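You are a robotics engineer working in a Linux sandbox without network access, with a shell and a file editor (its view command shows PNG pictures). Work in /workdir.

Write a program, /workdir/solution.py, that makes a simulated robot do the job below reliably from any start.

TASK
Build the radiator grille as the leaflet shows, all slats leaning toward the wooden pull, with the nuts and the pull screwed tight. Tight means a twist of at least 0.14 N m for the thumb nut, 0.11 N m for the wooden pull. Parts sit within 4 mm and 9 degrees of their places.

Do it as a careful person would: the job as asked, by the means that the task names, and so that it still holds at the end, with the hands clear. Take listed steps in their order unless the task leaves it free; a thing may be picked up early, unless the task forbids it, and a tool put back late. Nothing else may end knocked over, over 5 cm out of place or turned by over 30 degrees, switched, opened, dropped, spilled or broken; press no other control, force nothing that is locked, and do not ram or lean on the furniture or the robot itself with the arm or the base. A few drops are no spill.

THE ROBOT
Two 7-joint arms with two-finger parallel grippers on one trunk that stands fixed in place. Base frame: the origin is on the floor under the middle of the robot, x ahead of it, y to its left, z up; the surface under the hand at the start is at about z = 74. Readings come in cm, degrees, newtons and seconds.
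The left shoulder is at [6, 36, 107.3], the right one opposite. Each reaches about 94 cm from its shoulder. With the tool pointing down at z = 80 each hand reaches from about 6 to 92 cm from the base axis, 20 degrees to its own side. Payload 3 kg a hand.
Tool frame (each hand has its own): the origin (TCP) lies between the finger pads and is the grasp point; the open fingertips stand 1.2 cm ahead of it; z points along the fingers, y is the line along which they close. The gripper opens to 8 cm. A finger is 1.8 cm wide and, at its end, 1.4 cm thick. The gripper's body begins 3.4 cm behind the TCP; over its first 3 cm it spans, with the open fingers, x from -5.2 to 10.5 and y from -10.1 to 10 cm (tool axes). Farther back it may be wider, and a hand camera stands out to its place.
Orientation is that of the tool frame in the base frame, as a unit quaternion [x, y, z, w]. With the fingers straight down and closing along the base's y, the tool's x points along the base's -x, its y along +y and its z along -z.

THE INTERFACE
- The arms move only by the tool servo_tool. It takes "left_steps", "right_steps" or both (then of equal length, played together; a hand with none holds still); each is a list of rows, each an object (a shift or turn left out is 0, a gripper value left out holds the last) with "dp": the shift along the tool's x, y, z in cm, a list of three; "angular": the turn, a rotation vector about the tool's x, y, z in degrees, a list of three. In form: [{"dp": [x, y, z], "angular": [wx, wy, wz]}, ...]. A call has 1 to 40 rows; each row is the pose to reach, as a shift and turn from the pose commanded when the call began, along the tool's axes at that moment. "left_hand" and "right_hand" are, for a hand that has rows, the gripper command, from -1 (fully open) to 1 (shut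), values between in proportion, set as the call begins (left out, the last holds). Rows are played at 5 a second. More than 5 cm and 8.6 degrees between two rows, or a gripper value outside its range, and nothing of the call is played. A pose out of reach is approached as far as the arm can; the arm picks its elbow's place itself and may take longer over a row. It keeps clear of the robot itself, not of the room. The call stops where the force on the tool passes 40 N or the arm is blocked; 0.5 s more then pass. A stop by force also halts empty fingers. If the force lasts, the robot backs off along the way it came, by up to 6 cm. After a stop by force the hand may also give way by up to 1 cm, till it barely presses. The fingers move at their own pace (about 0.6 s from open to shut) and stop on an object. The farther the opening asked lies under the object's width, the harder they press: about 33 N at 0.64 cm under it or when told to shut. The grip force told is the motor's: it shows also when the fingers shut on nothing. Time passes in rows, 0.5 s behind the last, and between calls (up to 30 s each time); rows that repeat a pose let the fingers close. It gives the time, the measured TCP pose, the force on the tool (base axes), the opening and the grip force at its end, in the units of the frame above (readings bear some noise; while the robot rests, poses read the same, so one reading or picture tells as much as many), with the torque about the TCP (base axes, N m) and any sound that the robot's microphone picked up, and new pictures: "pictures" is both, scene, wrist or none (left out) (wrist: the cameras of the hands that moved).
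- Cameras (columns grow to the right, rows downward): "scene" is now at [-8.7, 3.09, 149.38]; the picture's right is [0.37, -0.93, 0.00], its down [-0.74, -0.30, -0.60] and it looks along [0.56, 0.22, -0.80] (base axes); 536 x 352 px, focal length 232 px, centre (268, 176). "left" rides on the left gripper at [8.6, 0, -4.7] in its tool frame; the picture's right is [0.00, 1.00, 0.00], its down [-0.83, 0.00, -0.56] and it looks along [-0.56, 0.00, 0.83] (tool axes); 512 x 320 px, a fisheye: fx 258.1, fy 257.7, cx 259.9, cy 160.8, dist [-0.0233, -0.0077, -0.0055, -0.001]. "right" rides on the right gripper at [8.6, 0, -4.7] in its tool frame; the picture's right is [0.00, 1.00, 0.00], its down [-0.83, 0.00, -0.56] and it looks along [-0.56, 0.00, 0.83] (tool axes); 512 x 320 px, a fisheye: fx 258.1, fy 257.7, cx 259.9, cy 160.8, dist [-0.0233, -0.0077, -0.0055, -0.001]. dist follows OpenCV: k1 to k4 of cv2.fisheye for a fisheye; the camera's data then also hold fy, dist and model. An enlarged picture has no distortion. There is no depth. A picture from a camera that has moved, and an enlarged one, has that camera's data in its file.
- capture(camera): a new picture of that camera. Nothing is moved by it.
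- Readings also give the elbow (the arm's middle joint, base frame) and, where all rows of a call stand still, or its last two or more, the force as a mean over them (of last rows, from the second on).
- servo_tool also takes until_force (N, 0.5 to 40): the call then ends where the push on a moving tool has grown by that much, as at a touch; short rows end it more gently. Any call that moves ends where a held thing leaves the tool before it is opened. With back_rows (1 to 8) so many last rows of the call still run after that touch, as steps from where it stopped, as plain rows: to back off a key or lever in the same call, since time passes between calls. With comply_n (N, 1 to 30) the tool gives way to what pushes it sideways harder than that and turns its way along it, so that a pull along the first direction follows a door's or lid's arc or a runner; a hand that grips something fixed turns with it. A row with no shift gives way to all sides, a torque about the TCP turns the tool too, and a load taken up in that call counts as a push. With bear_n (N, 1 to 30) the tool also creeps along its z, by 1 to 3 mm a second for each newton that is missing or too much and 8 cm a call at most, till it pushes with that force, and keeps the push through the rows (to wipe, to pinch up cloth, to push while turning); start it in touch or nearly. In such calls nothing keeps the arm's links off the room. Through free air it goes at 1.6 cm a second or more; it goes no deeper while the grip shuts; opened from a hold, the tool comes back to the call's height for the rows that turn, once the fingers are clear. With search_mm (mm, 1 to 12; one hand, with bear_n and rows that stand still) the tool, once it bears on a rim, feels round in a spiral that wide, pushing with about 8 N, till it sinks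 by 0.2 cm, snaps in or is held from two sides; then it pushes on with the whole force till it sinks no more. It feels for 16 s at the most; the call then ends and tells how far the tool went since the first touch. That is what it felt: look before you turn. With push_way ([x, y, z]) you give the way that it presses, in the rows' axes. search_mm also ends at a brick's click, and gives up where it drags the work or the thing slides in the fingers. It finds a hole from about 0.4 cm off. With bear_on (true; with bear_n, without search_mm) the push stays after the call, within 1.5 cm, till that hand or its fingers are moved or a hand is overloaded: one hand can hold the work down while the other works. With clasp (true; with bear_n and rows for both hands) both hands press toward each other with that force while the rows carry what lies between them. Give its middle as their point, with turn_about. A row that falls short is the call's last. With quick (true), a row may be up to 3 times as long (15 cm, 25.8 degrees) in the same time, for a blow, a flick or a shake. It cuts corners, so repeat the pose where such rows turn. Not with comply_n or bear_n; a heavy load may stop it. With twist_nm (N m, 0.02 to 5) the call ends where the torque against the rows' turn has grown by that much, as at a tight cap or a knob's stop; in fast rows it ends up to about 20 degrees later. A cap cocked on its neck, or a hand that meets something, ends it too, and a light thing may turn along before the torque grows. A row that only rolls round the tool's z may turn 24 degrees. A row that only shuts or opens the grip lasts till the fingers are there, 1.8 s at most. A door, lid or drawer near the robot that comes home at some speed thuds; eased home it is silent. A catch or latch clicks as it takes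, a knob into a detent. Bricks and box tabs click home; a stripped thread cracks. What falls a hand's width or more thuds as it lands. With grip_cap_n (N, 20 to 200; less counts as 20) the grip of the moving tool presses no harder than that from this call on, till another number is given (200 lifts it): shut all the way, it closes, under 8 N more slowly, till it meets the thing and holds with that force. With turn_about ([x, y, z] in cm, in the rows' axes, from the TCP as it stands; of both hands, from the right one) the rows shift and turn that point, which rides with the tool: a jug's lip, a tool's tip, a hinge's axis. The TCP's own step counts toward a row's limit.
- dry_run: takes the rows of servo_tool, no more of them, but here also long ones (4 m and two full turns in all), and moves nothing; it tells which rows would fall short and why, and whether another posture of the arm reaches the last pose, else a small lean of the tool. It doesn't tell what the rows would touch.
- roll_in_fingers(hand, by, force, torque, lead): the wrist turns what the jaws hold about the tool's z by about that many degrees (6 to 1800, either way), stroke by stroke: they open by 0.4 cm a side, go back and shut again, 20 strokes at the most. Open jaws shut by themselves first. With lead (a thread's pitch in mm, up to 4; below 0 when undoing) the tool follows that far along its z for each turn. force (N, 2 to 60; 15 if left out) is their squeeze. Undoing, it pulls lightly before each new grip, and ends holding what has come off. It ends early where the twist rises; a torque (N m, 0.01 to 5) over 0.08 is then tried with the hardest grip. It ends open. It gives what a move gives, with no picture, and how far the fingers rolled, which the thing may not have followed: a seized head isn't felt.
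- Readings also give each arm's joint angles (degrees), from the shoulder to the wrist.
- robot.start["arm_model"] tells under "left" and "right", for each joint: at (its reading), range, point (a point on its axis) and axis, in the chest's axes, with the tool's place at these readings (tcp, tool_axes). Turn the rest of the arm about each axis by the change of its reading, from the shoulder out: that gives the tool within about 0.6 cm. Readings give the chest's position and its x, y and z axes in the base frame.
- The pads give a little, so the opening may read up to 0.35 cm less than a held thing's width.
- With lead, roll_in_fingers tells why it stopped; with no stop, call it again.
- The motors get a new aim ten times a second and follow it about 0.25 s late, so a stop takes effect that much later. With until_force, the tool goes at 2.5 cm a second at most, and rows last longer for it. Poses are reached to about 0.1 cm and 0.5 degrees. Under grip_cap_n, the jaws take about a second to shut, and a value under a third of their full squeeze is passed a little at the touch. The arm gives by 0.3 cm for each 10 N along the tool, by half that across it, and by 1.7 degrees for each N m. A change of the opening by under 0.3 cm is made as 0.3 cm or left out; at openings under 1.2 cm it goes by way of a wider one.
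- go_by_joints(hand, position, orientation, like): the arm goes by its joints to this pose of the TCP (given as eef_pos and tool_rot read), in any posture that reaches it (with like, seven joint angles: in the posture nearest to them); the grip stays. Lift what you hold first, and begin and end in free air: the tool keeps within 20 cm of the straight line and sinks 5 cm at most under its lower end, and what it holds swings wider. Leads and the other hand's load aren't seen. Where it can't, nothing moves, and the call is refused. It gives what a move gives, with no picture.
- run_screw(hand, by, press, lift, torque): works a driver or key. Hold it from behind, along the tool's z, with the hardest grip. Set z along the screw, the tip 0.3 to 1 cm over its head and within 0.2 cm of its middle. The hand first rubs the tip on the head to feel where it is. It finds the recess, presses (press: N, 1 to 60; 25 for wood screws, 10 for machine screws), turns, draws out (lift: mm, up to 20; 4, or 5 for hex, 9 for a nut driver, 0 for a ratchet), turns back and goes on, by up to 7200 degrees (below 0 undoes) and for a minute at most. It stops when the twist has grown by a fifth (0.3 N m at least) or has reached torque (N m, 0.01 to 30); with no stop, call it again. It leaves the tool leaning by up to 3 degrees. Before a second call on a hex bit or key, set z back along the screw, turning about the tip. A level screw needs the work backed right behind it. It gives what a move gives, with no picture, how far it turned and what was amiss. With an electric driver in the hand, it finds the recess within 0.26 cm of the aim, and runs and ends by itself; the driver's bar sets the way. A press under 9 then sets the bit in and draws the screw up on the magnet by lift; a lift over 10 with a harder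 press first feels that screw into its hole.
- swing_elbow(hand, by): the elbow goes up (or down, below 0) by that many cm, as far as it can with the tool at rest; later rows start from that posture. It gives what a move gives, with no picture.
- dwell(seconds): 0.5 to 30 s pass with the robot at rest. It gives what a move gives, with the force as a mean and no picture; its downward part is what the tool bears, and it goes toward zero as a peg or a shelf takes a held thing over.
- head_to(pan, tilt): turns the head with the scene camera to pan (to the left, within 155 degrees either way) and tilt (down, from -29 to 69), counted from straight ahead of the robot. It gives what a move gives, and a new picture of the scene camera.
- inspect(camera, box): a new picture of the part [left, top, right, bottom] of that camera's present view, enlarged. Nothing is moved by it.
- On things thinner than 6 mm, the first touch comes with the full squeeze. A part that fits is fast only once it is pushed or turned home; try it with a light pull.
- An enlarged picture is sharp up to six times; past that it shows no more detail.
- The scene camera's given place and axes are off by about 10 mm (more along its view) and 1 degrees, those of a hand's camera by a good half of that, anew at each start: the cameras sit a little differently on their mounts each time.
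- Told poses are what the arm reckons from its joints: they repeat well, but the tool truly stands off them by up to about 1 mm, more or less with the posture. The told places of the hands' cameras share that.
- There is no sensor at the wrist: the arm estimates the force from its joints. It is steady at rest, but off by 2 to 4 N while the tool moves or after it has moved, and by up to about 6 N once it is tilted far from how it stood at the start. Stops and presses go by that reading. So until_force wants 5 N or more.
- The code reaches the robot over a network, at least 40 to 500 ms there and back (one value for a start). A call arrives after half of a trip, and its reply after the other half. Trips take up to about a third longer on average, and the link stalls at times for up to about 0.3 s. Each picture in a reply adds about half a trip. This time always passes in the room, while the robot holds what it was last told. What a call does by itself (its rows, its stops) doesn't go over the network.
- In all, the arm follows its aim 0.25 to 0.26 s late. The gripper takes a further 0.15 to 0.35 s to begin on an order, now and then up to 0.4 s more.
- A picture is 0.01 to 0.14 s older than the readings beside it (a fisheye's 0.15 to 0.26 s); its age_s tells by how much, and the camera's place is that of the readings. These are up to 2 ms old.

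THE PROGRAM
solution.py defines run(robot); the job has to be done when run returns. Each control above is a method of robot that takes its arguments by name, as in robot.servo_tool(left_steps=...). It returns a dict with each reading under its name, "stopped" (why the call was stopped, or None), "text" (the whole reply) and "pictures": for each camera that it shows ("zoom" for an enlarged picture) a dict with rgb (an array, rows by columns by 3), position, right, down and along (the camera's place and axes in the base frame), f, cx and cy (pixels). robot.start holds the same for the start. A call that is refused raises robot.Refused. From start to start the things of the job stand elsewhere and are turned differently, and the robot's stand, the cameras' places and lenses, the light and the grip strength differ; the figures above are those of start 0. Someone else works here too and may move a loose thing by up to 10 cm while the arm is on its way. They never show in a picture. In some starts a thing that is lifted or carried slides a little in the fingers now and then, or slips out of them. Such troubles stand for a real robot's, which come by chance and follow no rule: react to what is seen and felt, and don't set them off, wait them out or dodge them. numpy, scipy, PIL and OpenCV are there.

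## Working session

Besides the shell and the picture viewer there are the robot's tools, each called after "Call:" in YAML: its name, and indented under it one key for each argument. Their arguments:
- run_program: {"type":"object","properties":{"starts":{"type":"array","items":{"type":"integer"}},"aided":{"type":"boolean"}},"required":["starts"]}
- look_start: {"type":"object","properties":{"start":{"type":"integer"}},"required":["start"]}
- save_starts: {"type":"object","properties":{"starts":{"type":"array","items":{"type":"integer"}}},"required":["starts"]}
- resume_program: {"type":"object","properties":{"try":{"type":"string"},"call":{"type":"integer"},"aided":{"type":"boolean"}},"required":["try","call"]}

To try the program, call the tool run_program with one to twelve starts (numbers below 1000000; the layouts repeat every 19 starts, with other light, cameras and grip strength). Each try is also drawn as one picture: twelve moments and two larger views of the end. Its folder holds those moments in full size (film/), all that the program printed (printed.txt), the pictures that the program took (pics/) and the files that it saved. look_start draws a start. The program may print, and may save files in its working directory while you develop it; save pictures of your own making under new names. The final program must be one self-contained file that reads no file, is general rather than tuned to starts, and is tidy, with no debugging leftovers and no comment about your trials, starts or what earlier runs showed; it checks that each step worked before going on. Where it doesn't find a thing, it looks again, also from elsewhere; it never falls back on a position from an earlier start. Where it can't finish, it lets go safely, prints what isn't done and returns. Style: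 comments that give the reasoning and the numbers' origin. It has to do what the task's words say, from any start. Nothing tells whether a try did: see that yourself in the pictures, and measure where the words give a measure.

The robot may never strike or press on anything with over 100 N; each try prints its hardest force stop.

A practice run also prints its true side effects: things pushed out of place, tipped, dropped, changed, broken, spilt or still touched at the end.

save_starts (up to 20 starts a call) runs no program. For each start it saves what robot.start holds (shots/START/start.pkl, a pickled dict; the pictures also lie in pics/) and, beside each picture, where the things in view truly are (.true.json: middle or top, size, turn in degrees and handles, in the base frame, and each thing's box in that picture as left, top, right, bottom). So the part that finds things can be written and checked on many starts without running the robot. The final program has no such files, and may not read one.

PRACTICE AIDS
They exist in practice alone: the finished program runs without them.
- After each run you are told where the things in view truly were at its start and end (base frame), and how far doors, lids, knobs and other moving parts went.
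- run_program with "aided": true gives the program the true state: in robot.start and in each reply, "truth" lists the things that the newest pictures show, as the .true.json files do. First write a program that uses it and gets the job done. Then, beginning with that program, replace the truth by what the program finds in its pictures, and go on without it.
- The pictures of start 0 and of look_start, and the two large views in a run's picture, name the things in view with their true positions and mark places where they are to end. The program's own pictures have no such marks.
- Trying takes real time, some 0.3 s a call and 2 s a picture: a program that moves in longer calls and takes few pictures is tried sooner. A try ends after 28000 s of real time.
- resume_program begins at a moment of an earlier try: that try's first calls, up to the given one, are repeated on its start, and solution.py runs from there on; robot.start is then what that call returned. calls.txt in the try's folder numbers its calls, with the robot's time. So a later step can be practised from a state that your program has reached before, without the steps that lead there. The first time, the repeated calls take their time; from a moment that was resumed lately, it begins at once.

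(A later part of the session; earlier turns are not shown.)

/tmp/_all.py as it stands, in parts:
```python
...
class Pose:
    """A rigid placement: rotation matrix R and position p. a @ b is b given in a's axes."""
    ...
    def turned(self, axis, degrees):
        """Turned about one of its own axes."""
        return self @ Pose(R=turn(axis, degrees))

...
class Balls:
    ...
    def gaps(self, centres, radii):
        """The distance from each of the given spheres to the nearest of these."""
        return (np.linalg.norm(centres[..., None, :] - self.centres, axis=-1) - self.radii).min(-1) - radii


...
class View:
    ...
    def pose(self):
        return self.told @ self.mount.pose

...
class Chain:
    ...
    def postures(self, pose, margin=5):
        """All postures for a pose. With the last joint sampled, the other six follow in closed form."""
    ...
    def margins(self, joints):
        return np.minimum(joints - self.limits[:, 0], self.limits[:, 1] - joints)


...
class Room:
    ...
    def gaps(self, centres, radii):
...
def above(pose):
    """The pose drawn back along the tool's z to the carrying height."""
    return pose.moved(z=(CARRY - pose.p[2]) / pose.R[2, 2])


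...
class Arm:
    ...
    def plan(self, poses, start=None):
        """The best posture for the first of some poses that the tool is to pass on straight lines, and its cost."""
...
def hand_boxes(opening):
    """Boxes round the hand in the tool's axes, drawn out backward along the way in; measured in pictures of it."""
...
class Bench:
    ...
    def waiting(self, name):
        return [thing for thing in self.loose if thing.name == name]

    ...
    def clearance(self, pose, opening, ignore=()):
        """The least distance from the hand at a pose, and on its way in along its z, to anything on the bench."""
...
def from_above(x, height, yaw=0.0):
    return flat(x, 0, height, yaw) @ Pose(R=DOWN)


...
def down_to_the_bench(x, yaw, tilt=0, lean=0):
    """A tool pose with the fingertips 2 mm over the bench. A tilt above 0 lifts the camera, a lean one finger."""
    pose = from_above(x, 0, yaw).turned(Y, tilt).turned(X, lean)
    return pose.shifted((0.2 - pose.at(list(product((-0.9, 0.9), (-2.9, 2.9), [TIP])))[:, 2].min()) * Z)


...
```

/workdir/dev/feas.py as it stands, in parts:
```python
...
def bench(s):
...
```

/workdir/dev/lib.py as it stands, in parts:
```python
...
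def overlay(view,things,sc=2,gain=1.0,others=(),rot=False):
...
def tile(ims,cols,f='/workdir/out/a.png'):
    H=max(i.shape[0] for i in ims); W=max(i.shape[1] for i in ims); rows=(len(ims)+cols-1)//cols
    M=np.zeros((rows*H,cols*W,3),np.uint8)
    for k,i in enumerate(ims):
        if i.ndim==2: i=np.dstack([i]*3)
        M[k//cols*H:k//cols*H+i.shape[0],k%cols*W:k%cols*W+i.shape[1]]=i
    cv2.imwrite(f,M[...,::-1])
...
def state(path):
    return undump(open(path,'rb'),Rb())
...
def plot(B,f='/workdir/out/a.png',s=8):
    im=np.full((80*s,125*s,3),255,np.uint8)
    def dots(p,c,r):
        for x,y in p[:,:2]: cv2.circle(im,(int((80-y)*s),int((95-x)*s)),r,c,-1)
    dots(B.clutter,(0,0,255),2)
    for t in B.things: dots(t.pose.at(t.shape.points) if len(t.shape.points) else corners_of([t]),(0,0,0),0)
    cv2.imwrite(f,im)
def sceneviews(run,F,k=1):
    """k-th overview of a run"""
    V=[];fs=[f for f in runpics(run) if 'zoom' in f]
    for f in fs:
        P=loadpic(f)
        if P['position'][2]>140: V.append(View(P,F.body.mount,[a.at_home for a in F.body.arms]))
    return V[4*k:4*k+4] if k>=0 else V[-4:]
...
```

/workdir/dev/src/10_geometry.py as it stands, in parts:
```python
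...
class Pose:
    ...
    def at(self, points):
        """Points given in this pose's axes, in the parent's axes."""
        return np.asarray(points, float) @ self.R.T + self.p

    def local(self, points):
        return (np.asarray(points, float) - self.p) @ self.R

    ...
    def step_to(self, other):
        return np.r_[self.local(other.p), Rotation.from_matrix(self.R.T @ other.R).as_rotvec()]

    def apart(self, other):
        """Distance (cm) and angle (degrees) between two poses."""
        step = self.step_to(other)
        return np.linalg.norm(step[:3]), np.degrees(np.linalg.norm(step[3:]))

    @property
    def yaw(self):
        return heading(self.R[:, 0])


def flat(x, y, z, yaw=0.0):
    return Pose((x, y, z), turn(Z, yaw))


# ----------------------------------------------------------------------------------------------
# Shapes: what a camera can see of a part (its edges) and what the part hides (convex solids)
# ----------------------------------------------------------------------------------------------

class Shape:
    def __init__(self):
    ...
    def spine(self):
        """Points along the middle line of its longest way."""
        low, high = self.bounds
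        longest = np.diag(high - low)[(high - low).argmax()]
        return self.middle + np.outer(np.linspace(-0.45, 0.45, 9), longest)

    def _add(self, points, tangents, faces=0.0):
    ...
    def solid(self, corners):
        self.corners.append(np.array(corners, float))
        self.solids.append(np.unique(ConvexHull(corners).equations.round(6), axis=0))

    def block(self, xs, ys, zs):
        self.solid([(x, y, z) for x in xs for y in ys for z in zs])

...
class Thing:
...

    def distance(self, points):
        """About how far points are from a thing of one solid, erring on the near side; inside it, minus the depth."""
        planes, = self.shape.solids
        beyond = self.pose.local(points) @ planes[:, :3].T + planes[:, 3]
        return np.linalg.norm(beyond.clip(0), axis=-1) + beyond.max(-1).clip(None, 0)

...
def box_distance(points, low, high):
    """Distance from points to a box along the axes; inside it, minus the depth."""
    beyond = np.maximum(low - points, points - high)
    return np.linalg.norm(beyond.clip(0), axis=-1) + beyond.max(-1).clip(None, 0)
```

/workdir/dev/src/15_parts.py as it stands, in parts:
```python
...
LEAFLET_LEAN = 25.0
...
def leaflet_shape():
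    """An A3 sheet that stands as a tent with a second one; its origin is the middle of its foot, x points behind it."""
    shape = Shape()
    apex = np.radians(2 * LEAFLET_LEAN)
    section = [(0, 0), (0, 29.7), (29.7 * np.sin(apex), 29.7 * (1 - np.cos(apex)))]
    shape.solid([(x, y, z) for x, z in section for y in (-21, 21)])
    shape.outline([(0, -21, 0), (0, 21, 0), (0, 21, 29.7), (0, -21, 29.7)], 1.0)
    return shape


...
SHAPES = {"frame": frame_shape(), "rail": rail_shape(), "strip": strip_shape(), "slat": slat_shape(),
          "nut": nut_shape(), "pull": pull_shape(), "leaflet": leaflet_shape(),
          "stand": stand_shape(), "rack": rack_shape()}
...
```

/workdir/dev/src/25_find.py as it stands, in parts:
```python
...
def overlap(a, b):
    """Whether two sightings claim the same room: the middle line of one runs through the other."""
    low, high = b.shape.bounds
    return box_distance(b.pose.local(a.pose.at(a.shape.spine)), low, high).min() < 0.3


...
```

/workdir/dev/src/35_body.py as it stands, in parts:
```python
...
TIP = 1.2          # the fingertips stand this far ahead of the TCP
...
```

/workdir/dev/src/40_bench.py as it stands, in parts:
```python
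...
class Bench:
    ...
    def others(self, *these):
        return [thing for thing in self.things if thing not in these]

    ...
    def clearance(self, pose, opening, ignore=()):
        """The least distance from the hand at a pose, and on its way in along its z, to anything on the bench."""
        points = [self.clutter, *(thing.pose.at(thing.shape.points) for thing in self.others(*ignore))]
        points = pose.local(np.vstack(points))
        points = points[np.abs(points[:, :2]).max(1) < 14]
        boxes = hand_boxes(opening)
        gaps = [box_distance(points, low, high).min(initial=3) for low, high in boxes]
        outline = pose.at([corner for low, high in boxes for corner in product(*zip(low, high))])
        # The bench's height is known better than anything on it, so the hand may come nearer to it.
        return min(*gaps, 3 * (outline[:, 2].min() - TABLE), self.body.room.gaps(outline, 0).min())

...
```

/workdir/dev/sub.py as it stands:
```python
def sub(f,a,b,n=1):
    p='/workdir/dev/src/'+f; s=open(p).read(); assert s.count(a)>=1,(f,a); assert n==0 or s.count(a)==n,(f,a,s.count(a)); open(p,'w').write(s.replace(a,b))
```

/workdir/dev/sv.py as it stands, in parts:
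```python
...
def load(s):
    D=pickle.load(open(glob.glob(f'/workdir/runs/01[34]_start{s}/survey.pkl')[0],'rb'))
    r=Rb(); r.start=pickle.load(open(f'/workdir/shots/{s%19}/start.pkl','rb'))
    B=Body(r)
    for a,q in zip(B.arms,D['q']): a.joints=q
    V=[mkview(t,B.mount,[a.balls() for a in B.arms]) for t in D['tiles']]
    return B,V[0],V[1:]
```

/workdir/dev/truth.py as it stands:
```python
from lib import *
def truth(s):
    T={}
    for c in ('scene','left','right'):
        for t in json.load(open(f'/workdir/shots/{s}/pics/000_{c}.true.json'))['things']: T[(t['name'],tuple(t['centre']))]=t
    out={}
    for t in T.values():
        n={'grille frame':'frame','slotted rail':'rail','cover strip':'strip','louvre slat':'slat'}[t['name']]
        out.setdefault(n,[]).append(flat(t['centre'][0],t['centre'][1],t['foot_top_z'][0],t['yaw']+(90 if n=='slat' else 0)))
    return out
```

```bash
cd /workdir; ls runs | tr '\n' ' '; echo; grep -h "TROUBLE" runs/02[2-6]*/log.txt 2>/dev/null | sed 's/TROUBLE [0-9.]* //' | cut -c1-100 | sort | uniq -c | sort -rn | head -40; cat dev/lib.py | head -70; cat dev/sv.py
```

```text
002_start1 003_start3 004_start3 005_start3 006_start3 007_start3 008_start3 009_start3 010_start3 011_start3 012_start0 012_start3 012_start5 012_start8 013_start19 013_start20 013_start21 013_start22 013_start23 013_start24 013_start25 013_start26 013_start27 013_start28 014_start29 014_start30 014_start31 014_start32 014_start33 014_start34 014_start35 014_start36 014_start37 015_start3 016_start3 017_start3 018_start3 019_start3 020_start3 021_start3 022_start0 022_start1 022_start2 022_start4 022_start5 022_start6 022_start7 022_start8 023_start3 024_start3 025_start10 025_start2 025_start3 025_start9 026_start38 026_start39 026_start40 026_start43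 026_start46 026_start47 026_start48 026_start51 027_start41 027_start42 027_start44 027_start45 027_start49 027_start50 027_start51 027_start52 027_start53 027_start54 027_start55 027_start56 
     13 the nut isn't where it was seen
     10 the frame isn't to be seen
      6 the strip doesn't go onto its studs
      6 stopped in row 2 (left hand): the arm was blocked (forearm on something outside); the commanded pose
      6 no hand can get at the slat
      6 no hand can get at the nut
      4 the strip doesn't sit in its place
      3 the fingers met something on the way down to the slat
      2 stopped (left hand): the held thing left the tool; the commanded pose is now the measured one
      2 TROUBLE the frame isn't to be seen
      1 the slat stays 0.7 cm short of its place
      1 the slat isn't where it was seen
      1 the slat has shifted in the fingers
      1 the slat doesn't sit in its place
      1 the rail stays 3.5 cm above its place
      1 the rail stays 0.3 cm above its place
      1 the pull has shifted in the fingers
      1 the nut doesn't sit in its place
      1 the fingers met something on the way down to the pull
      1 stopped in row 7 (left hand): the held thing left the tool; the commanded pose is now the measured o
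      1 stopped in row 6 (left hand): the force on the tool passed its limit at 47 N (the readings are from 
      1 stopped in row 4 (right hand): the held thing left the tool; the commanded pose is now the measured 
      1 out of reach
      1 go_by_joints was refused: it found no way there; nothing moved
      1 TROUBLE the slat isn't where it was seen
      1 TROUBLE the fingers met something on the way down to the rail
      1 TROUBLE neither hand reaches both a rail and its place
import glob, json, pickle, os
_src=''.join(open(f).read() for f in sorted(glob.glob('/workdir/dev/src/*.py')))
open('/tmp/_all.py','w').write(_src)
exec(compile(_src,'/tmp/_all.py','exec'))
np.set_printoptions(precision=3,suppress=True,linewidth=170)
def loadpic(f):
    p={k:(np.array(v) if isinstance(v,list) else v) for k,v in json.load(open(f[:-4]+'.json')).items()}
    p['rgb']=cv2.imread(f)[...,::-1].copy(); return p
def overlay(view,things,sc=2,gain=1.0,others=(),rot=False):
    im=(255*np.clip(view.rgb*gain/255.,0,1)**0.7).astype(np.uint8)
    im=cv2.resize(im,None,fx=sc,fy=sc,interpolation=cv2.INTER_CUBIC)
    for t in things:
        e=Edges(view,t,[o for o in (*things,*others) if o is not t])
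        if not len(e.points): continue
        px=view.project(t.pose.at(e.points))
        for u in (px+0.5)*sc-0.5:
            cv2.circle(im,(int(round(u[0]*8)),int(round(u[1]*8))),6,(0,255,255),-1,cv2.LINE_AA,3)
    return im[::-1,::-1].copy() if rot else im
def plane(view,pose,ur,vr,s,gain=1,grid=1):
    us=np.arange(ur[0],ur[1]-1e-6,1/s); vs=np.arange(vr[1],vr[0]+1e-6,-1/s)
    P=np.stack([*np.meshgrid(us,vs),np.zeros((len(vs),len(us)))],-1)
    im=cv2.remap(view.rgb,view.project(pose.at(P)).astype(np.float32),None,cv2.INTER_CUBIC)
    im=(255*np.clip(im/255.*gain,0,1)**0.7).astype(np.uint8).copy()
    if grid:
        for u in np.arange(np.ceil(ur[0]/grid)*grid,ur[1],grid):
            x=int(round((u-ur[0])*s)); cv2.line(im,(x,0),(x,8),(255,255,0),1); cv2.putText(im,'%g'%u,(x+1,20),0,0.4,(255,255,0),1)
            for v in np.arange(np.ceil(vr[0]/grid)*grid,vr[1],grid):
                y=int(round((vr[1]-v)*s)); cv2.circle(im,(x,y),1,(0,255,255),-1)
        for v in np.arange(np.ceil(vr[0]/grid)*grid,vr[1],grid):
            y=int(round((vr[1]-v)*s)); cv2.putText(im,'%g'%v,(1,y),0,0.4,(255,255,0),1)
    return im
def tile(ims,cols,f='/workdir/out/a.png'):
    H=max(i.shape[0] for i in ims); W=max(i.shape[1] for i in ims); rows=(len(ims)+cols-1)//cols
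    M=np.zeros((rows*H,cols*W,3),np.uint8)
    for k,i in enumerate(ims):
        if i.ndim==2: i=np.dstack([i]*3)
        M[k//cols*H:k//cols*H+i.shape[0],k%cols*W:k%cols*W+i.shape[1]]=i
    cv2.imwrite(f,M[...,::-1])
class Rb: pass
def state(path):
    return undump(open(path,'rb'),Rb())
def runpics(run):
    return sorted(glob.glob(f'/workdir/runs/{run}/pics/*.png'))
def plot(B,f='/workdir/out/a.png',s=8):
    im=np.full((80*s,125*s,3),255,np.uint8)
    def dots(p,c,r):
        for x,y in p[:,:2]: cv2.circle(im,(int((80-y)*s),int((95-x)*s)),r,c,-1)
    dots(B.clutter,(0,0,255),2)
    for t in B.things: dots(t.pose.at(t.shape.points) if len(t.shape.points) else corners_of([t]),(0,0,0),0)
    cv2.imwrite(f,im)
def sceneviews(run,F,k=1):
    """k-th overview of a run"""
    V=[];fs=[f for f in runpics(run) if 'zoom' in f]
    for f in fs:
        P=loadpic(f)
        if P['position'][2]>140: V.append(View(P,F.body.mount,[a.at_home for a in F.body.arms]))
    return V[4*k:4*k+4] if k>=0 else V[-4:]
def runpics(run):
    return sorted(glob.glob(f'/workdir/runs/{run}/pics/*.png'),key=lambda f:int(os.path.basename(f).split('_')[0]))
def calls(run):
    return [l.split() for l in open(f'/workdir/runs/{run}/calls.txt') if l[0].isdigit()]
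def picat(run,t0,t1):
    """pictures taken between two clock times: (time, file)"""
    C=[c for c in calls(run) if c[3] in('inspect','capture','head_to')]
    fs=[f for f in runpics(run) if not os.path.basename(f).startswith('000')]
    return [(float(c[1]),f) for c,f in zip(C,fs) if t0<=float(c[1])<=t1]
def pk(run,pre='t'):
    return sorted(glob.glob(f'/workdir/runs/{run}/{pre}[0-9]*.pkl'),key=lambda f:int(os.path.basename(f)[1:-4]))
from truth import *
class Rb: pass
def mkview(t,m,bl=()):
    rgb,p,R,f,c=t
    return View(dict(rgb=rgb,position=p,right=R[:,0],down=R[:,1],along=R[:,2],f=f[0],cx=c[0],cy=c[1]),m,bl)
def load(s):
    D=pickle.load(open(glob.glob(f'/workdir/runs/01[34]_start{s}/survey.pkl')[0],'rb'))
    r=Rb(); r.start=pickle.load(open(f'/workdir/shots/{s%19}/start.pkl','rb'))
    B=Body(r)
    for a,q in zip(B.arms,D['q']): a.joints=q
    V=[mkview(t,B.mount,[a.balls() for a in B.arms]) for t in D['tiles']]
    return B,V[0],V[1:]
```

```bash
cd /workdir; grep -c "nut isn't where" runs/02[2-6]*/log.txt | grep -v ":0"; grep -H "TROUBLE" runs/02[6-7]*/log.txt | cut -c1-140 | awk -F: '{print}' | sed 's/runs.//; s/.log.txt//' | uniq -c -w 60 | head -60; ls runs/026_start39
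```

```text
runs/026_start40/log.txt:7
runs/026_start48/log.txt:6
      1 026_start38:TROUBLE 1213.6 no hand can get at the nut
      5 026_start38:TROUBLE 1224.5 no hand can get at the nut
      1 026_start39:TROUBLE 203.2 the fingers met something on the way down to the slat
      1 026_start39:TROUBLE 339.1 the slat isn't where it was seen
      1 026_start39:TROUBLE 521.3 the fingers met something on the way down to the slat
      1 026_start39:TROUBLE 547.1 the fingers met something on the way down to the slat
      1 026_start39:TROUBLE 629.6 the slat doesn't sit in its place
      1 026_start39:TROUBLE 685.0 the slat stays 0.7 cm short of its place
      1 026_start39:TROUBLE 1715.4 the fingers met something on the way down to the pull
      1 026_start40:TROUBLE 906.4 the nut isn't where it was seen
      1 026_start40:TROUBLE 1098.8 the nut isn't where it was seen
      1 026_start40:TROUBLE 1122.0 the nut isn't where it was seen
      1 026_start40:TROUBLE 1145.3 the nut isn't where it was seen
      1 026_start40:TROUBLE 1168.1 the nut isn't where it was seen
      1 026_start40:TROUBLE 1191.2 the nut isn't where it was seen
      1 026_start40:TROUBLE 1214.4 the nut isn't where it was seen
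      1 026_start46:TROUBLE 276.8 stopped (left hand): the held thing left the tool; the commanded pose is now the measured one
      1 026_start46:TROUBLE 456.7 no hand can get at the slat
      1 026_start46:TROUBLE 503.3 no hand can get at the slat
      1 026_start46:TROUBLE 545.6 no hand can get at the slat
      1 026_start46:TROUBLE 588.0 no hand can get at the slat
      1 026_start46:TROUBLE 629.6 no hand can get at the slat
      1 026_start46:TROUBLE 670.1 no hand can get at the slat
      1 026_start47:TROUBLE 650.3 the strip doesn't go onto its studs
      1 026_start47:TROUBLE 752.2 the strip doesn't go onto its studs
      1 026_start47:TROUBLE 854.7 the strip doesn't go onto its studs
      1 026_start47:TROUBLE 957.4 the strip doesn't go onto its studs
      1 026_start47:TROUBLE 1059.9 the strip doesn't go onto its studs
      1 026_start47:TROUBLE 1162.3 the strip doesn't go onto its studs
      1 026_start48:TROUBLE 120.7 stopped in row 4 (right hand): the held thing left the tool; the commanded pose is now the measured o
      1 026_start48:TROUBLE 528.1 go_by_joints was refused: it found no way there; nothing moved
      1 026_start48:TROUBLE 709.8 the strip doesn't sit in its place
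      1 026_start48:TROUBLE 750.3 the strip doesn't sit in its place
      1 026_start48:TROUBLE 795.8 the strip doesn't sit in its place
      1 026_start48:TROUBLE 850.5 the strip doesn't sit in its place
      1 026_start48:TROUBLE 916.3 stopped in row 7 (left hand): the held thing left the tool; the commanded pose is now the measured on
      1 026_start48:TROUBLE 964.3 the nut doesn't sit in its place
      1 026_start48:TROUBLE 992.1 stopped (left hand): the held thing left the tool; the commanded pose is now the measured one
      1 026_start48:TROUBLE 1367.4 out of reach
      1 026_start48:TROUBLE 1764.3 the nut isn't where it was seen
      1 026_start48:TROUBLE 1782.7 the nut isn't where it was seen
      1 026_start48:TROUBLE 1801.7 the nut isn't where it was seen
      1 026_start48:TROUBLE 1820.9 the nut isn't where it was seen
      1 026_start48:TROUBLE 1839.7 the nut isn't where it was seen
      1 026_start48:TROUBLE 1858.1 the nut isn't where it was seen
      1 027_start42:TROUBLE 395.1 the fingers met something on the way down to the nut
      1 027_start45:TROUBLE 281.6 the slat doesn't sit in its place
      1 027_start45:TROUBLE 334.5 the slat stays 0.4 cm short of its place
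      1 027_start45:TROUBLE 388.3 the slat doesn't sit in its place
      1 027_start45:TROUBLE 494.8 the fingers met something on the way down to the strip
      1 027_start49:TROUBLE 393.8 stopped in row 5 (left hand): the held thing left the tool; the commanded pose is now the measured on
      1 027_start50:TROUBLE 228.8 the fingers met something on the way down to the strip
      1 027_start50:TROUBLE 362.5 the fingers met something on the way down to the strip
      1 027_start51:TROUBLE 359.7 the fingers met something on the way down to the strip
      1 027_start53:TROUBLE 431.6 the fingers met something on the way down to the strip
      1 027_start54:TROUBLE 266.7 stopped in row 5 (right hand): the held thing left the tool; the commanded pose is now the measured o
      1 027_start55:TROUBLE 195.9 the slat doesn't sit in its place
      1 027_start55:TROUBLE 249.1 the slat stays 0.4 cm short of its place
      1 027_start55:TROUBLE 341.2 the slat doesn't sit in its place
      1 027_start55:TROUBLE 393.8 the slat stays 0.3 cm short of its place
calls.txt
film
film.png
log.txt
pics
printed.txt
s461.pkl
s484.pkl
s507.pkl
s528.pkl
s592.pkl
s613.pkl
s677.pkl
s68.pkl
s702.pkl
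s760.pkl
s799.pkl
s857.pkl
s908.pkl
s92.pkl
s964.pkl
solution.py
t120.pkl
t195.pkl
t299.pkl
t318.pkl
t369.pkl
t406.pkl
t865.pkl
trace.txt
```

```bash
cd /workdir/dev; python3 feas.py 19 & python3 feas.py 27; wait; ./r <<'E'
F=state('/workdir/out/bench19.pkl'); B=F.bench
plot(B,'/workdir/out/b.png',5)
print([(t.name,t.pose.p.round(1)) for t in B.loose if t.name in('nut','pull')], [(l.pose.p,l.pose.yaw) for l in F.body.room.leaflets])
F2=state('/workdir/out/bench27.pkl'); plot(F2.bench,'/workdir/out/c.png',5)
print([(t.pose.p[:2].round(1),round(t.pose.yaw)) for t in F2.bench.loose if t.name in('slat',)],F2.body.room.left,F2.body.room.front)
tile([cv2.imread('/workdir/out/b.png')[...,::-1],cv2.imread('/workdir/out/c.png')[...,::-1],cv2.imread('/workdir/shots/0/pics/000_scene.png')[...,::-1],cv2.imread('/workdir/shots/8/pics/000_scene.png')[...,::-1]],2)
E
```

```text
27 yaw -88 miss {'slat': 2} bad []  | rail r3 r4 | slat l2 l6 l4 l6 l5 l7 l9 l12 l11 | strip l5 l6 | nut l1 r1 l1 l2 | pull RELAY(inflG0)(0rS17)(0lT0)put[0, 0] sweep 1.4 13s
19 yaw -97 miss {} bad []  | rail r3 l6 | slat l3 l6 l6 l6 l6 l4 l6 l7 l6 l6 l5 | strip l5 l6 | nut l1 l1 l1 RELAY(inflG0)(11rS40)put[1, 999] | pull RELAY(inflG0)(1lS19)(inflT0)put[0, 0] sweep 3.0 15s
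[('pull', array([69.3,  8.9, 75.1])), ('nut', array([ 32.8, -10.3,  74. ])), ('nut', array([ 56.1, -11.6,  74. ])), ('nut', array([38.4, -9.3, 74. ])), ('nut', array([85.3,  3.2, 74. ]))] [(array([ 74.522, -44.06 ,  74.   ]), np.float64(-0.021515367203389698)), (array([73.759, 28.044, 74.   ]), np.float64(2.2594124473722452))]
[(array([38.8, 44.3]), 78), (array([35.8, 45. ]), 78), (array([41.7, 43.7]), 78), (array([56.3, 40.5]), 78), (array([32.9, 45.6]), 78), (array([44.6, 43. ]), 78), (array([53.4, 41.1]), 78), (array([50.5, 41.8]), 78), (array([47.5, 42.4]), 78)] 58.25 21.25
```

View /workdir/out/a.png

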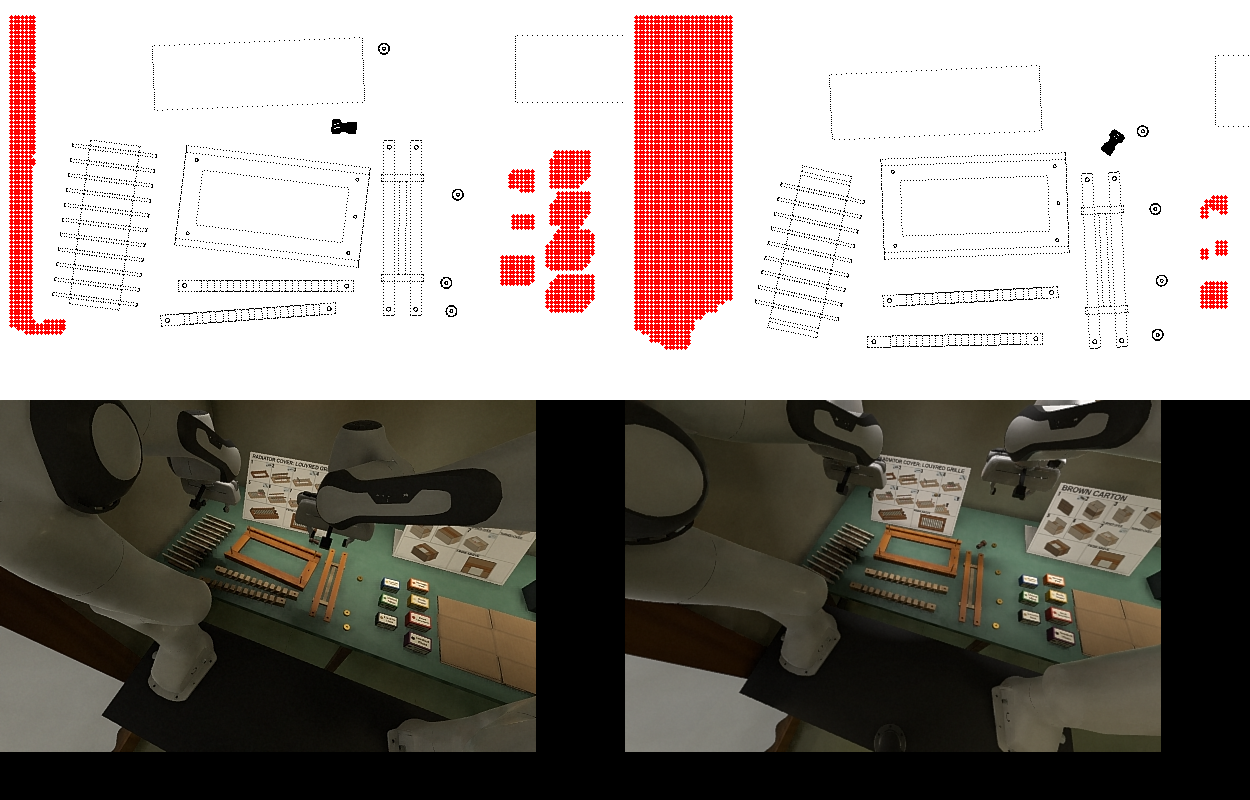

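```bash
cd /workdir/dev; ./r <<'E'
import time
F=state(pk('026_start38')[0]); B=F.bench
nut,=B.waiting('nut'); print(nut.pose.p,[(l.pose.p,l.pose.yaw) for l in F.body.room.leaflets])
res=[]
t=time.time()
for yaw in range(0,360,15):
  for tilt in (-15,0,12,24,35,45,53):
    for lean in (-20,-10,0,10,20):
        tool=Pose(nut.pose.p)@down_to_the_bench(0,yaw,tilt,lean)
        room=B.clearance(tool,3.0,[nut])
        if room<-0.3: continue
        for a in F.body.arms:
            J=a.chain.postures(tool)
            if len(J):
                res.append((a.plan([above(tool),tool])[1],a.side,yaw,tilt,lean,round(room,2),round(a.gaps(J).max(),1),round(a.chain.margins(J).min(1).max())))
print(time.time()-t,len(res))
for r in sorted(res,key=lambda r:(r[0],-r[6]))[:25]: print(r)
E
```

```text
[85.571  3.541 74.   ] [(array([ 75.166, -43.793,  74.   ]), np.float64(0.39190554379174736)), (array([73.881, 28.298, 74.   ]), np.float64(2.6758626559420398))]
1.1176183223724365 1
(np.float64(inf), 'right', 255, 53, -20, np.float64(-0.17), np.float64(0.3), 8)
```

```bash
cd /workdir/dev; ./r <<'E'
import time
F=state(pk('026_start38')[0]); B=F.bench
nut,=B.waiting('nut')
L=F.body.room.leaflets[1]
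print(L.pose.at(L.shape.corners[0]))
print(B.clutter[np.linalg.norm(B.clutter[:,:2]-nut.pose.p[:2],axis=1)<15])
leaf=F.body.room.leaflets
res=[]
for yaw in range(0,360,15):
  for tilt in (-15,0,12,24,35,45,53):
    for lean in (-20,-10,0,10,20):
        tool=Pose(nut.pose.p)@down_to_the_bench(0,yaw,tilt,lean)
        room=B.clearance(tool,3.0,[nut])
        for a in F.body.arms:
            J=a.chain.postures(tool)
            if len(J):
                res.append((a.side,yaw,tilt,lean,round(room,2),round(a.gaps(J).max(),1),round(a.chain.margins(J).min(1).max())))
print(len(res))
for r in sorted(res,key=lambda r:-min(r[4],r[5]))[:25]: print(r)
V=sceneviews('026_start38',F,-1)
tile([overlay(v,[nut,*leaf],sc=1) for v in V[2:]],2)
E
```

```text
[[ 74.861   7.32   74.   ]
 [ 72.9    49.275  74.   ]
 [ 87.717   7.921 100.767]
 [ 85.756  49.876 100.767]
 [ 99.936   8.492  73.703]
 [ 97.975  50.447  73.703]]
[]
164
('right', 255, 53, -20, np.float64(-0.17), np.float64(0.3), 8)
('right', 240, 53, -10, np.float64(-0.41), np.float64(-0.7), 7)
('right', 255, 45, -20, np.float64(-1.51), np.float64(0.6), 9)
('right', 210, 45, 10, np.float64(-1.76), np.float64(-1.1), 6)
('right', 195, 45, 20, np.float64(-1.91), np.float64(-1.0), 9)
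('right', 225, 45, -10, np.float64(-2.1), np.float64(-1.9), 10)
('left', 60, -15, 20, np.float64(-2.14), np.float64(-1.9), 16)
('right', 210, 45, 0, np.float64(-2.21), np.float64(-1.8), 8)
('left', 195, 53, 10, np.float64(-2.35), np.float64(-2.1), 15)
('left', 225, 53, -20, np.float64(-2.4), np.float64(-1.9), 20)
('left', 225, 45, -20, np.float64(-2.59), np.float64(-1.4), 21)
('right', 225, 45, -20, np.float64(-2.59), np.float64(-2.6), 10)
('right', 240, 45, -20, np.float64(-1.67), np.float64(-2.7), 8)
('left', 195, 45, 10, np.float64(-2.79), np.float64(-1.4), 11)
('right', 195, 45, 10, np.float64(-2.79), np.float64(-1.6), 10)
('left', 180, 53, 20, np.float64(-2.82), np.float64(-2.0), 18)
('left', 225, 35, -20, np.float64(-2.83), np.float64(-1.7), 22)
('left', 240, 35, -20, np.float64(-2.96), np.float64(0.1), 11)
('right', 240, 35, -20, np.float64(-2.96), np.float64(0.1), 8)
('left', 210, 53, 0, np.float64(-1.93), np.float64(-3.1), 8)
('left', 90, 24, 20, np.float64(-3.12), np.float64(-2.9), 22)
('left', 210, 53, -10, np.float64(-3.16), np.float64(-2.1), 21)
('left', 45, -15, 20, np.float64(-2.88), np.float64(-3.2), 20)
('left', 90, 12, 20, np.float64(-3.2), np.float64(-1.8), 16)
('left', 75, 12, 20, np.float64(-3.29), np.float64(-3.1), 15)
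```

View /workdir/out/a.png

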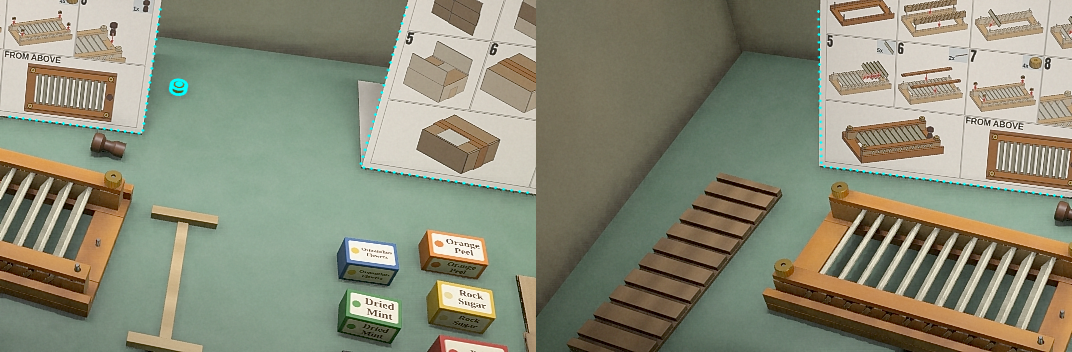

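```bash
cd /workdir/dev; ./r <<'E'
import time
F=state(pk('026_start38')[0]); B=F.bench
nut,=B.waiting('nut')
res=[]
for w in (0,8):
 for yaw in range(0,360,15):
  for tilt in (-30,-15,0,15,30,45,55):
    for lean in (-30,-20,-10,0,10,20,30):
      R=from_above(0,0,yaw).turned(Y,tilt).turned(X,lean).R
      for side in ((-1,1) if w else (0,)):
        ys=(-1.4,1.4) if not w else (side*4,side*5.4)
        pts=np.array(list(product((-.9,.9),ys,[TIP])))@R.T
        low=pts[pts[:,2]<pts[:,2].min()+0.1].mean(0)
        tool=Pose(nut.pose.p+1.2*Z-low,R)
        room=B.clearance(tool,w,[nut])
        if room<0: continue
        for a in F.body.arms:
            c=a.plan([above(tool),tool])[1]
            if c<np.inf:
                J=a.chain.postures(tool)
                res.append((round(c,1),a.side,w,side,yaw,tilt,lean,round(room,2),round(a.gaps(J).max(),1),round(a.chain.margins(J).min(1).max())))
print(len(res))
for r in sorted(res)[:14]: print(*r)
print()
for r in [r for r in sorted(res) if r[2]==0][:10]: print(*r)
a=F.body.left; print(a.chain.limits)
E
```

```text
5
5.1 right 0 0 225 55 10 0.87 2.5 16
5.6 right 0 0 210 55 20 0.35 2.2 16
7.5 right 0 0 240 55 0 0.25 1.9 10
8.8 right 0 0 255 55 -20 0.92 1.0 8
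9.1 right 0 0 240 55 -10 0.24 0.7 9

5.1 right 0 0 225 55 10 0.87 2.5 16
5.6 right 0 0 210 55 20 0.35 2.2 16
7.5 right 0 0 240 55 0 0.25 1.9 10
8.8 right 0 0 255 55 -20 0.92 1.0 8
9.1 right 0 0 240 55 -10 0.24 0.7 9
[[-164.  164.]
 [ -99.   99.]
 [-164.  164.]
 [   6.  174.]
 [-164.  164.]
 [ -33.  179.]
 [-209.  119.]]
```

```bash
cd /workdir/dev; ./r <<'E'
F=state(pk('026_start38')[0]); B=F.bench
L=F.body.room.leaflets
best=[]
for run in glob.glob('/workdir/runs/02[2-7]_start*'):
  for f in glob.glob(run+'/pics/*.json'):
    j=json.load(open(f))
    if 'position' in j and j['position'][2]<130 and j['position'][0]>68 and j['position'][1]<0 and j['along'][1]>0.2: best.append((j['position'][0],f,np.round(j['position']),np.round(j['along'],2)))
best.sort(key=lambda b:-b[0])
for b in best[:8]: print(b)
tile([cv2.imread(b[1][:-5]+'.png')[...,::-1] for b in best[:6]],3)
E
```

```text
(82.89, '/workdir/runs/027_start53/pics/121_zoom.json', array([ 83., -17.,  93.]), array([-0.49,  0.28, -0.83]))
(81.33, '/workdir/runs/027_start53/pics/124_right.json', array([ 81., -16.,  83.]), array([-0.5 ,  0.26, -0.83]))
(81.11, '/workdir/runs/027_start55/pics/418_right.json', array([ 81., -21.,  83.]), array([ 0.01,  0.56, -0.83]))
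(81.03, '/workdir/runs/027_start55/pics/415_zoom.json', array([ 81., -23.,  93.]), array([ 0.01,  0.56, -0.83]))
(79.88, '/workdir/runs/027_start42/pics/152_zoom.json', array([ 80., -33.,  93.]), array([-0.3 ,  0.48, -0.83]))
(78.74, '/workdir/runs/027_start42/pics/156_right.json', array([ 79., -31.,  83.]), array([-0.29,  0.48, -0.82]))
(77.71, '/workdir/runs/025_start3/pics/722_right.json', array([ 78., -31.,  83.]), array([ 0.05,  0.56, -0.83]))
(77.55, '/workdir/runs/027_start41/pics/191_right.json', array([ 78., -31.,  83.]), array([ 0.05,  0.56, -0.83]))
```

View /workdir/out/a.png

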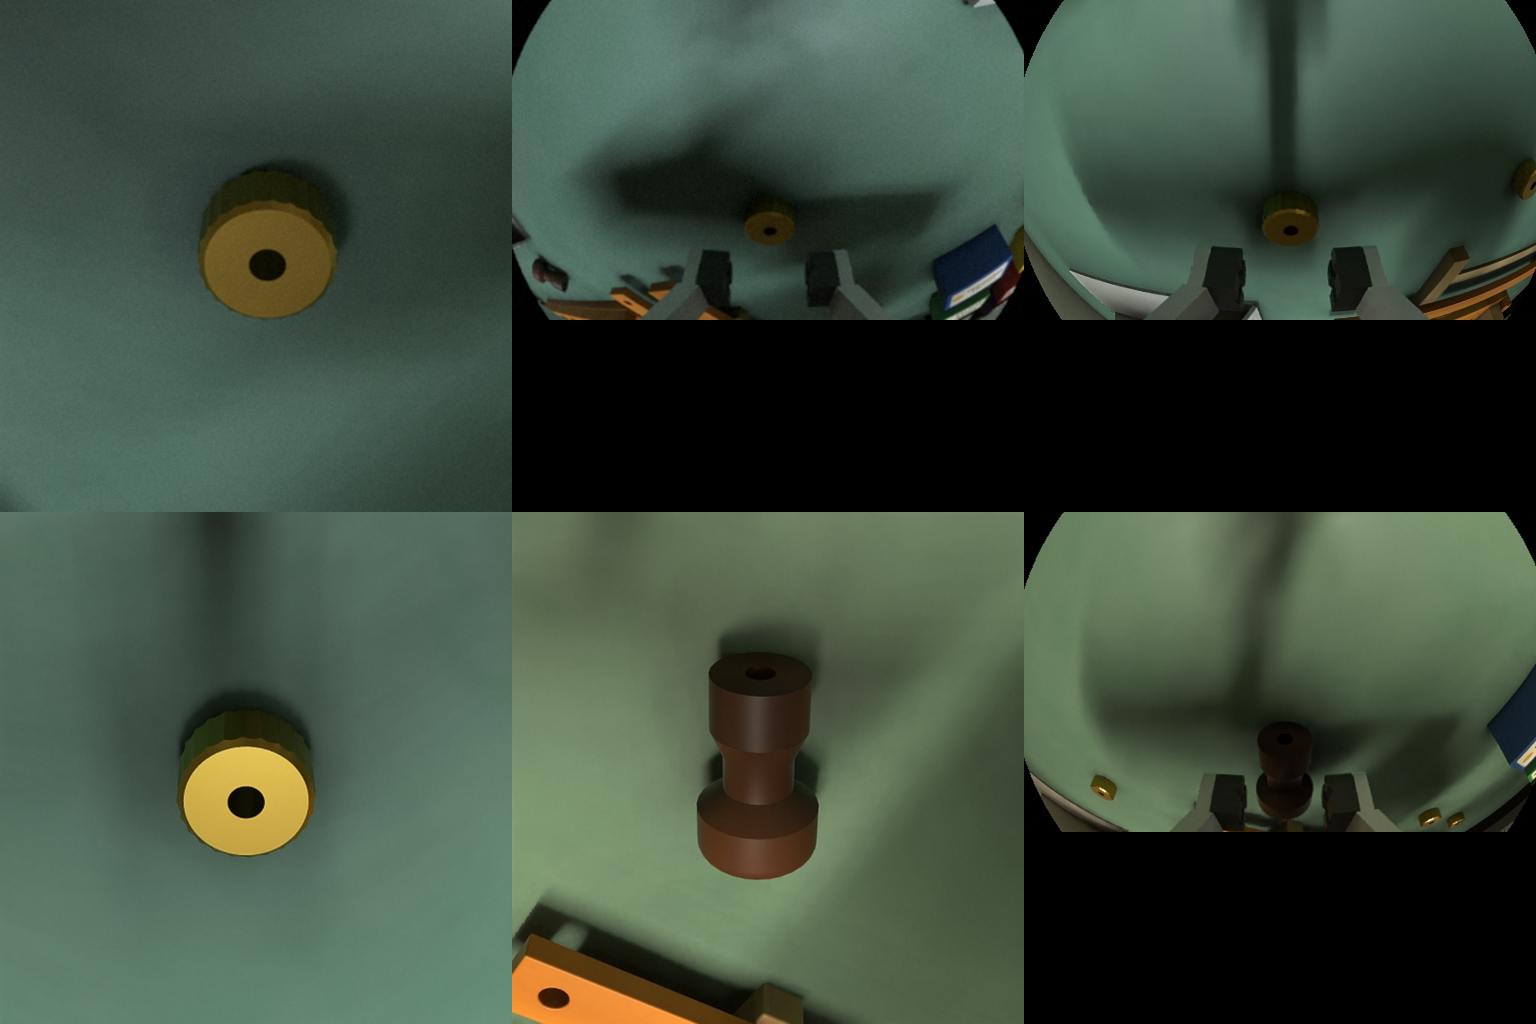

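```bash
cd /workdir/dev; cp -r src src_bak5; python3 - <<'E'
from sub import sub
sub('10_geometry.py','''        return self.middle + np.outer(np.linspace(-0.45, 0.45, 9), longest)
''','''        return self.middle + np.outer(np.linspace(-0.45, 0.45, 19), longest)

    @cached_property
    def skin(self):
        """Its edge samples, and points on its faces so close together that no fingertip fits between them."""
        points = []
        for a, b, c in np.vstack([corners[ConvexHull(corners).simplices] for corners in self.corners]):
            count = int(np.linalg.norm([b - a, c - a, c - b], axis=1).max()) + 1
            shares = np.array([pair for pair in product(range(count + 1), repeat=2) if sum(pair) <= count]) / count
            points.append(a + shares @ [b - a, c - a])
        points = np.vstack(points)
        return np.vstack([self.points, points[np.unique((points / 0.8).round(), axis=0, return_index=True)[1]]])
''')
sub('10_geometry.py','''    def distance(self, points):
        """About how far''','''    @property
    def middle(self):
        return self.pose.at(self.shape.middle)

    @property
    def spine(self):
        return self.pose.at(self.shape.spine)

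    @property
    def skin(self):
        return self.pose.at(self.shape.skin)

    def distance(self, points):
        """About how far''')
sub('15_parts.py','''    """An A3 sheet that stands as a tent with a second one; its origin is the middle of its foot, x points behind it."""
    shape = Shape()
    apex = np.radians(2 * LEAFLET_LEAN)
    section = [(0, 0), (0, 29.7), (29.7 * np.sin(apex), 29.7 * (1 - np.cos(apex)))]
    shape.solid([(x, y, z) for x, z in section for y in (-21, 21)])
''','''    """An A3 sheet that leans back over a flat base; its origin is the middle of its foot, x points behind it."""
    shape = Shape()
    shape.block((0, 0.5), (-21, 21), (0, 29.7))
''')
sub('25_find.py','box_distance(b.pose.local(a.pose.at(a.shape.spine)), low, high)','box_distance(b.pose.local(a.spine), low, high)')
sub('40_bench.py','''        points = [self.clutter, *(thing.pose.at(thing.shape.points) for thing in self.others(*ignore))]
        points = pose.local(np.vstack(points))
''','''        points = pose.local(np.vstack([self.clutter, *(thing.skin for thing in self.others(*ignore))]))
''')
E
./r <<'E'
import time
t=time.time()
print({k:(len(v.points),len(v.skin)) for k,v in SHAPES.items()},time.time()-t)
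F=state(pk('026_start38')[0]); B=F.bench
nut,=B.waiting('nut')
res=[]
t=time.time()
for yaw in range(0,360,15):
  for tilt in (-15,0,12,24,35,45,53):
    for lean in (-10,0,10):
        tool=Pose(nut.pose.p)@down_to_the_bench(0,yaw,tilt,lean)
        room=B.clearance(tool,3.0,[nut])
        if room<-0.3: continue
        for a in F.body.arms:
            J=a.chain.postures(tool)
            if len(J):
                res.append((round(a.plan([above(tool),tool])[1],1),a.side,yaw,tilt,lean,round(room,2),round(a.gaps(J).max(),1),round(a.chain.margins(J).min(1).max())))
print(time.time()-t,len(res))
for r in sorted(res,key=lambda r:(r[0],-r[6]))[:25]: print(*r)
E
```

```text
{'frame': (1532, 3530), 'rail': (634, 1236), 'strip': (308, 530), 'slat': (188, 264), 'nut': (360, 378), 'pull': (1194, 1287), 'leaflet': (144, 4172), 'stand': (340, 476), 'rack': (1320, 2900)} 0.08499264717102051
2.4341180324554443 0
```

```bash
cd /workdir/dev; ./r <<'E'
F=state(pk('026_start38')[0]); B=F.bench
nut,=B.waiting('nut'); L=F.body.room.leaflets[1]; a=F.body.right
for yaw in range(215,275,5):
  line='%d '%yaw
  for tilt in (45,53,58):
    for lean in (-10,0,10):
        tool=Pose(nut.pose.p)@down_to_the_bench(0,yaw,tilt,lean)
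        P=tool.local(L.skin); g=[box_distance(P,lo,hi).min() for lo,hi in hand_boxes(3.0)]
        J=a.chain.postures(tool,0)
        line+='| %4.1f b%d m%2d '%(min(g),np.argmin(g),a.chain.margins(J).min(1).max() if len(J) else -1)
  print(line)
tool=Pose(nut.pose.p)@down_to_the_bench(0,235,53,0)
J=a.chain.postures(tool,0); print(J[a.chain.margins(J).min(1).argmax()], a.chain.limits.T)
print(B.clearance(tool,3,[nut,L]))
E
```

```text
215 | -2.2 b0 m 9 | -2.2 b0 m 7 | -1.3 b0 m-1 | -2.2 b0 m 4 | -2.1 b0 m 3 | -0.9 b0 m-1 | -2.2 b0 m-1 | -2.0 b0 m-1 | -0.9 b0 m 4 
220 | -2.3 b0 m 9 | -2.0 b0 m 4 | -0.8 b0 m-1 | -2.3 b0 m 4 | -1.7 b0 m 0 | -0.4 b0 m-1 | -2.2 b0 m-1 | -1.6 b0 m-1 | -0.3 b0 m 4 
225 | -2.1 b0 m 9 | -1.5 b0 m-1 | -0.3 b0 m-1 | -2.2 b0 m 4 | -1.1 b0 m-1 | -0.0 b0 m-1 | -2.0 b0 m-1 | -1.0 b0 m 2 |  0.4 b0 m-1 
230 | -1.8 b0 m 6 | -0.9 b0 m-1 |  0.2 b0 m-1 | -1.6 b0 m 1 | -0.6 b0 m 2 |  0.7 b0 m-1 | -1.6 b0 m-1 | -0.4 b0 m 2 |  1.1 b0 m-1 
235 | -1.3 b0 m-1 | -0.4 b0 m-1 |  0.9 b0 m-1 | -1.0 b0 m 6 |  0.1 b0 m-1 |  1.5 b0 m-1 | -0.9 b0 m 3 |  0.2 b0 m-1 |  1.8 b0 m-1 
240 | -0.8 b0 m-1 |  0.2 b0 m-1 |  1.6 b0 m-1 | -0.4 b0 m 6 |  0.7 b0 m-1 |  2.2 b0 m-1 | -0.3 b0 m 4 |  1.0 b0 m-1 |  2.5 b0 m-1 
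245 | -0.2 b0 m-1 |  0.9 b0 m-1 |  2.3 b0 m-1 |  0.1 b0 m 5 |  1.5 b0 m-1 |  2.9 b0 m-1 |  0.4 b0 m 3 |  1.7 b0 m-1 |  3.2 b0 m-1 
250 |  0.5 b0 m-1 |  1.7 b0 m-1 |  3.0 b0 m-1 |  0.9 b0 m-1 |  2.2 b0 m-1 |  3.6 b0 m-1 |  1.1 b0 m-1 |  2.5 b0 m-1 |  4.0 b0 m-1 
255 |  1.3 b0 m-1 |  2.5 b0 m-1 |  3.6 b3 m-1 |  1.7 b0 m-1 |  3.0 b0 m-1 |  3.8 b3 m-1 |  1.9 b0 m-1 |  3.3 b0 m-1 |  3.9 b3 m-1 
260 |  1.5 b3 m-1 |  2.5 b3 m-1 |  3.4 b3 m-1 |  2.1 b3 m-1 |  3.0 b3 m-1 |  3.5 b3 m-1 |  2.5 b3 m-1 |  3.2 b3 m-1 |  3.7 b3 m-1 
265 |  1.4 b3 m-1 |  2.4 b3 m-1 |  3.2 b3 m-1 |  2.1 b3 m-1 |  2.8 b3 m-1 |  3.3 b3 m-1 |  2.4 b3 m-1 |  3.1 b3 m-1 |  3.6 b3 m-1 
270 |  1.3 b3 m-1 |  2.2 b3 m-1 |  3.0 b3 m-1 |  1.9 b3 m-1 |  2.6 b3 m-1 |  3.1 b3 m-1 |  2.4 b3 m-1 |  3.1 b3 m-1 |  3.5 b3 m-1 Traceback (most recent call last):
  File "/workdir/dev/_snip.py", line 14, in <module>
    J=a.chain.postures(tool,0); print(J[a.chain.margins(J).min(1).argmax()], a.chain.limits.T)
                                        ~~~~~~~~~~~~~~~~~~~~~~~~~~~~~~~~^^
ValueError: attempt to get argmax of an empty sequence
```

```bash
cd /workdir/dev; ./r <<'E'
F=state(pk('026_start38')[0]); B=F.bench
nut,=B.waiting('nut')
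res=[]
for yaw in range(150,300,15):
  for tilt in (24,35,45,53):
    for lean in (-20,-10,0,10,20):
        R=from_above(0,0,yaw).turned(Y,tilt).turned(X,lean).R
        pts=np.array(list(product((-.9,.9),(-1.4,1.4),[TIP])))@R.T
        low=pts[pts[:,2]<pts[:,2].min()+0.1].mean(0)
        tool=Pose(nut.pose.p+1.2*Z-low,R)
        room=B.clearance(tool,0,[nut])
        if room<-0.3: continue
        for a in F.body.arms:
            c=a.plan([above(tool),tool])[1]
            if c<np.inf:
                J=a.chain.postures(tool)
                res.append((round(c,1),a.side,yaw,tilt,lean,round(room,2),round(a.gaps(J).max(),1),round(a.chain.margins(J).min(1).max())))
print(len(res))
for r in sorted(res)[:14]: print(*r)
E
```

```text
5
4.4 right 225 53 10 0.7 2.9 16
4.9 right 210 53 20 0.22 2.6 16
7.3 right 240 53 0 0.57 1.8 9
8.5 right 255 53 -20 0.81 0.9 8
8.7 right 240 53 -10 -0.0 0.6 9
```

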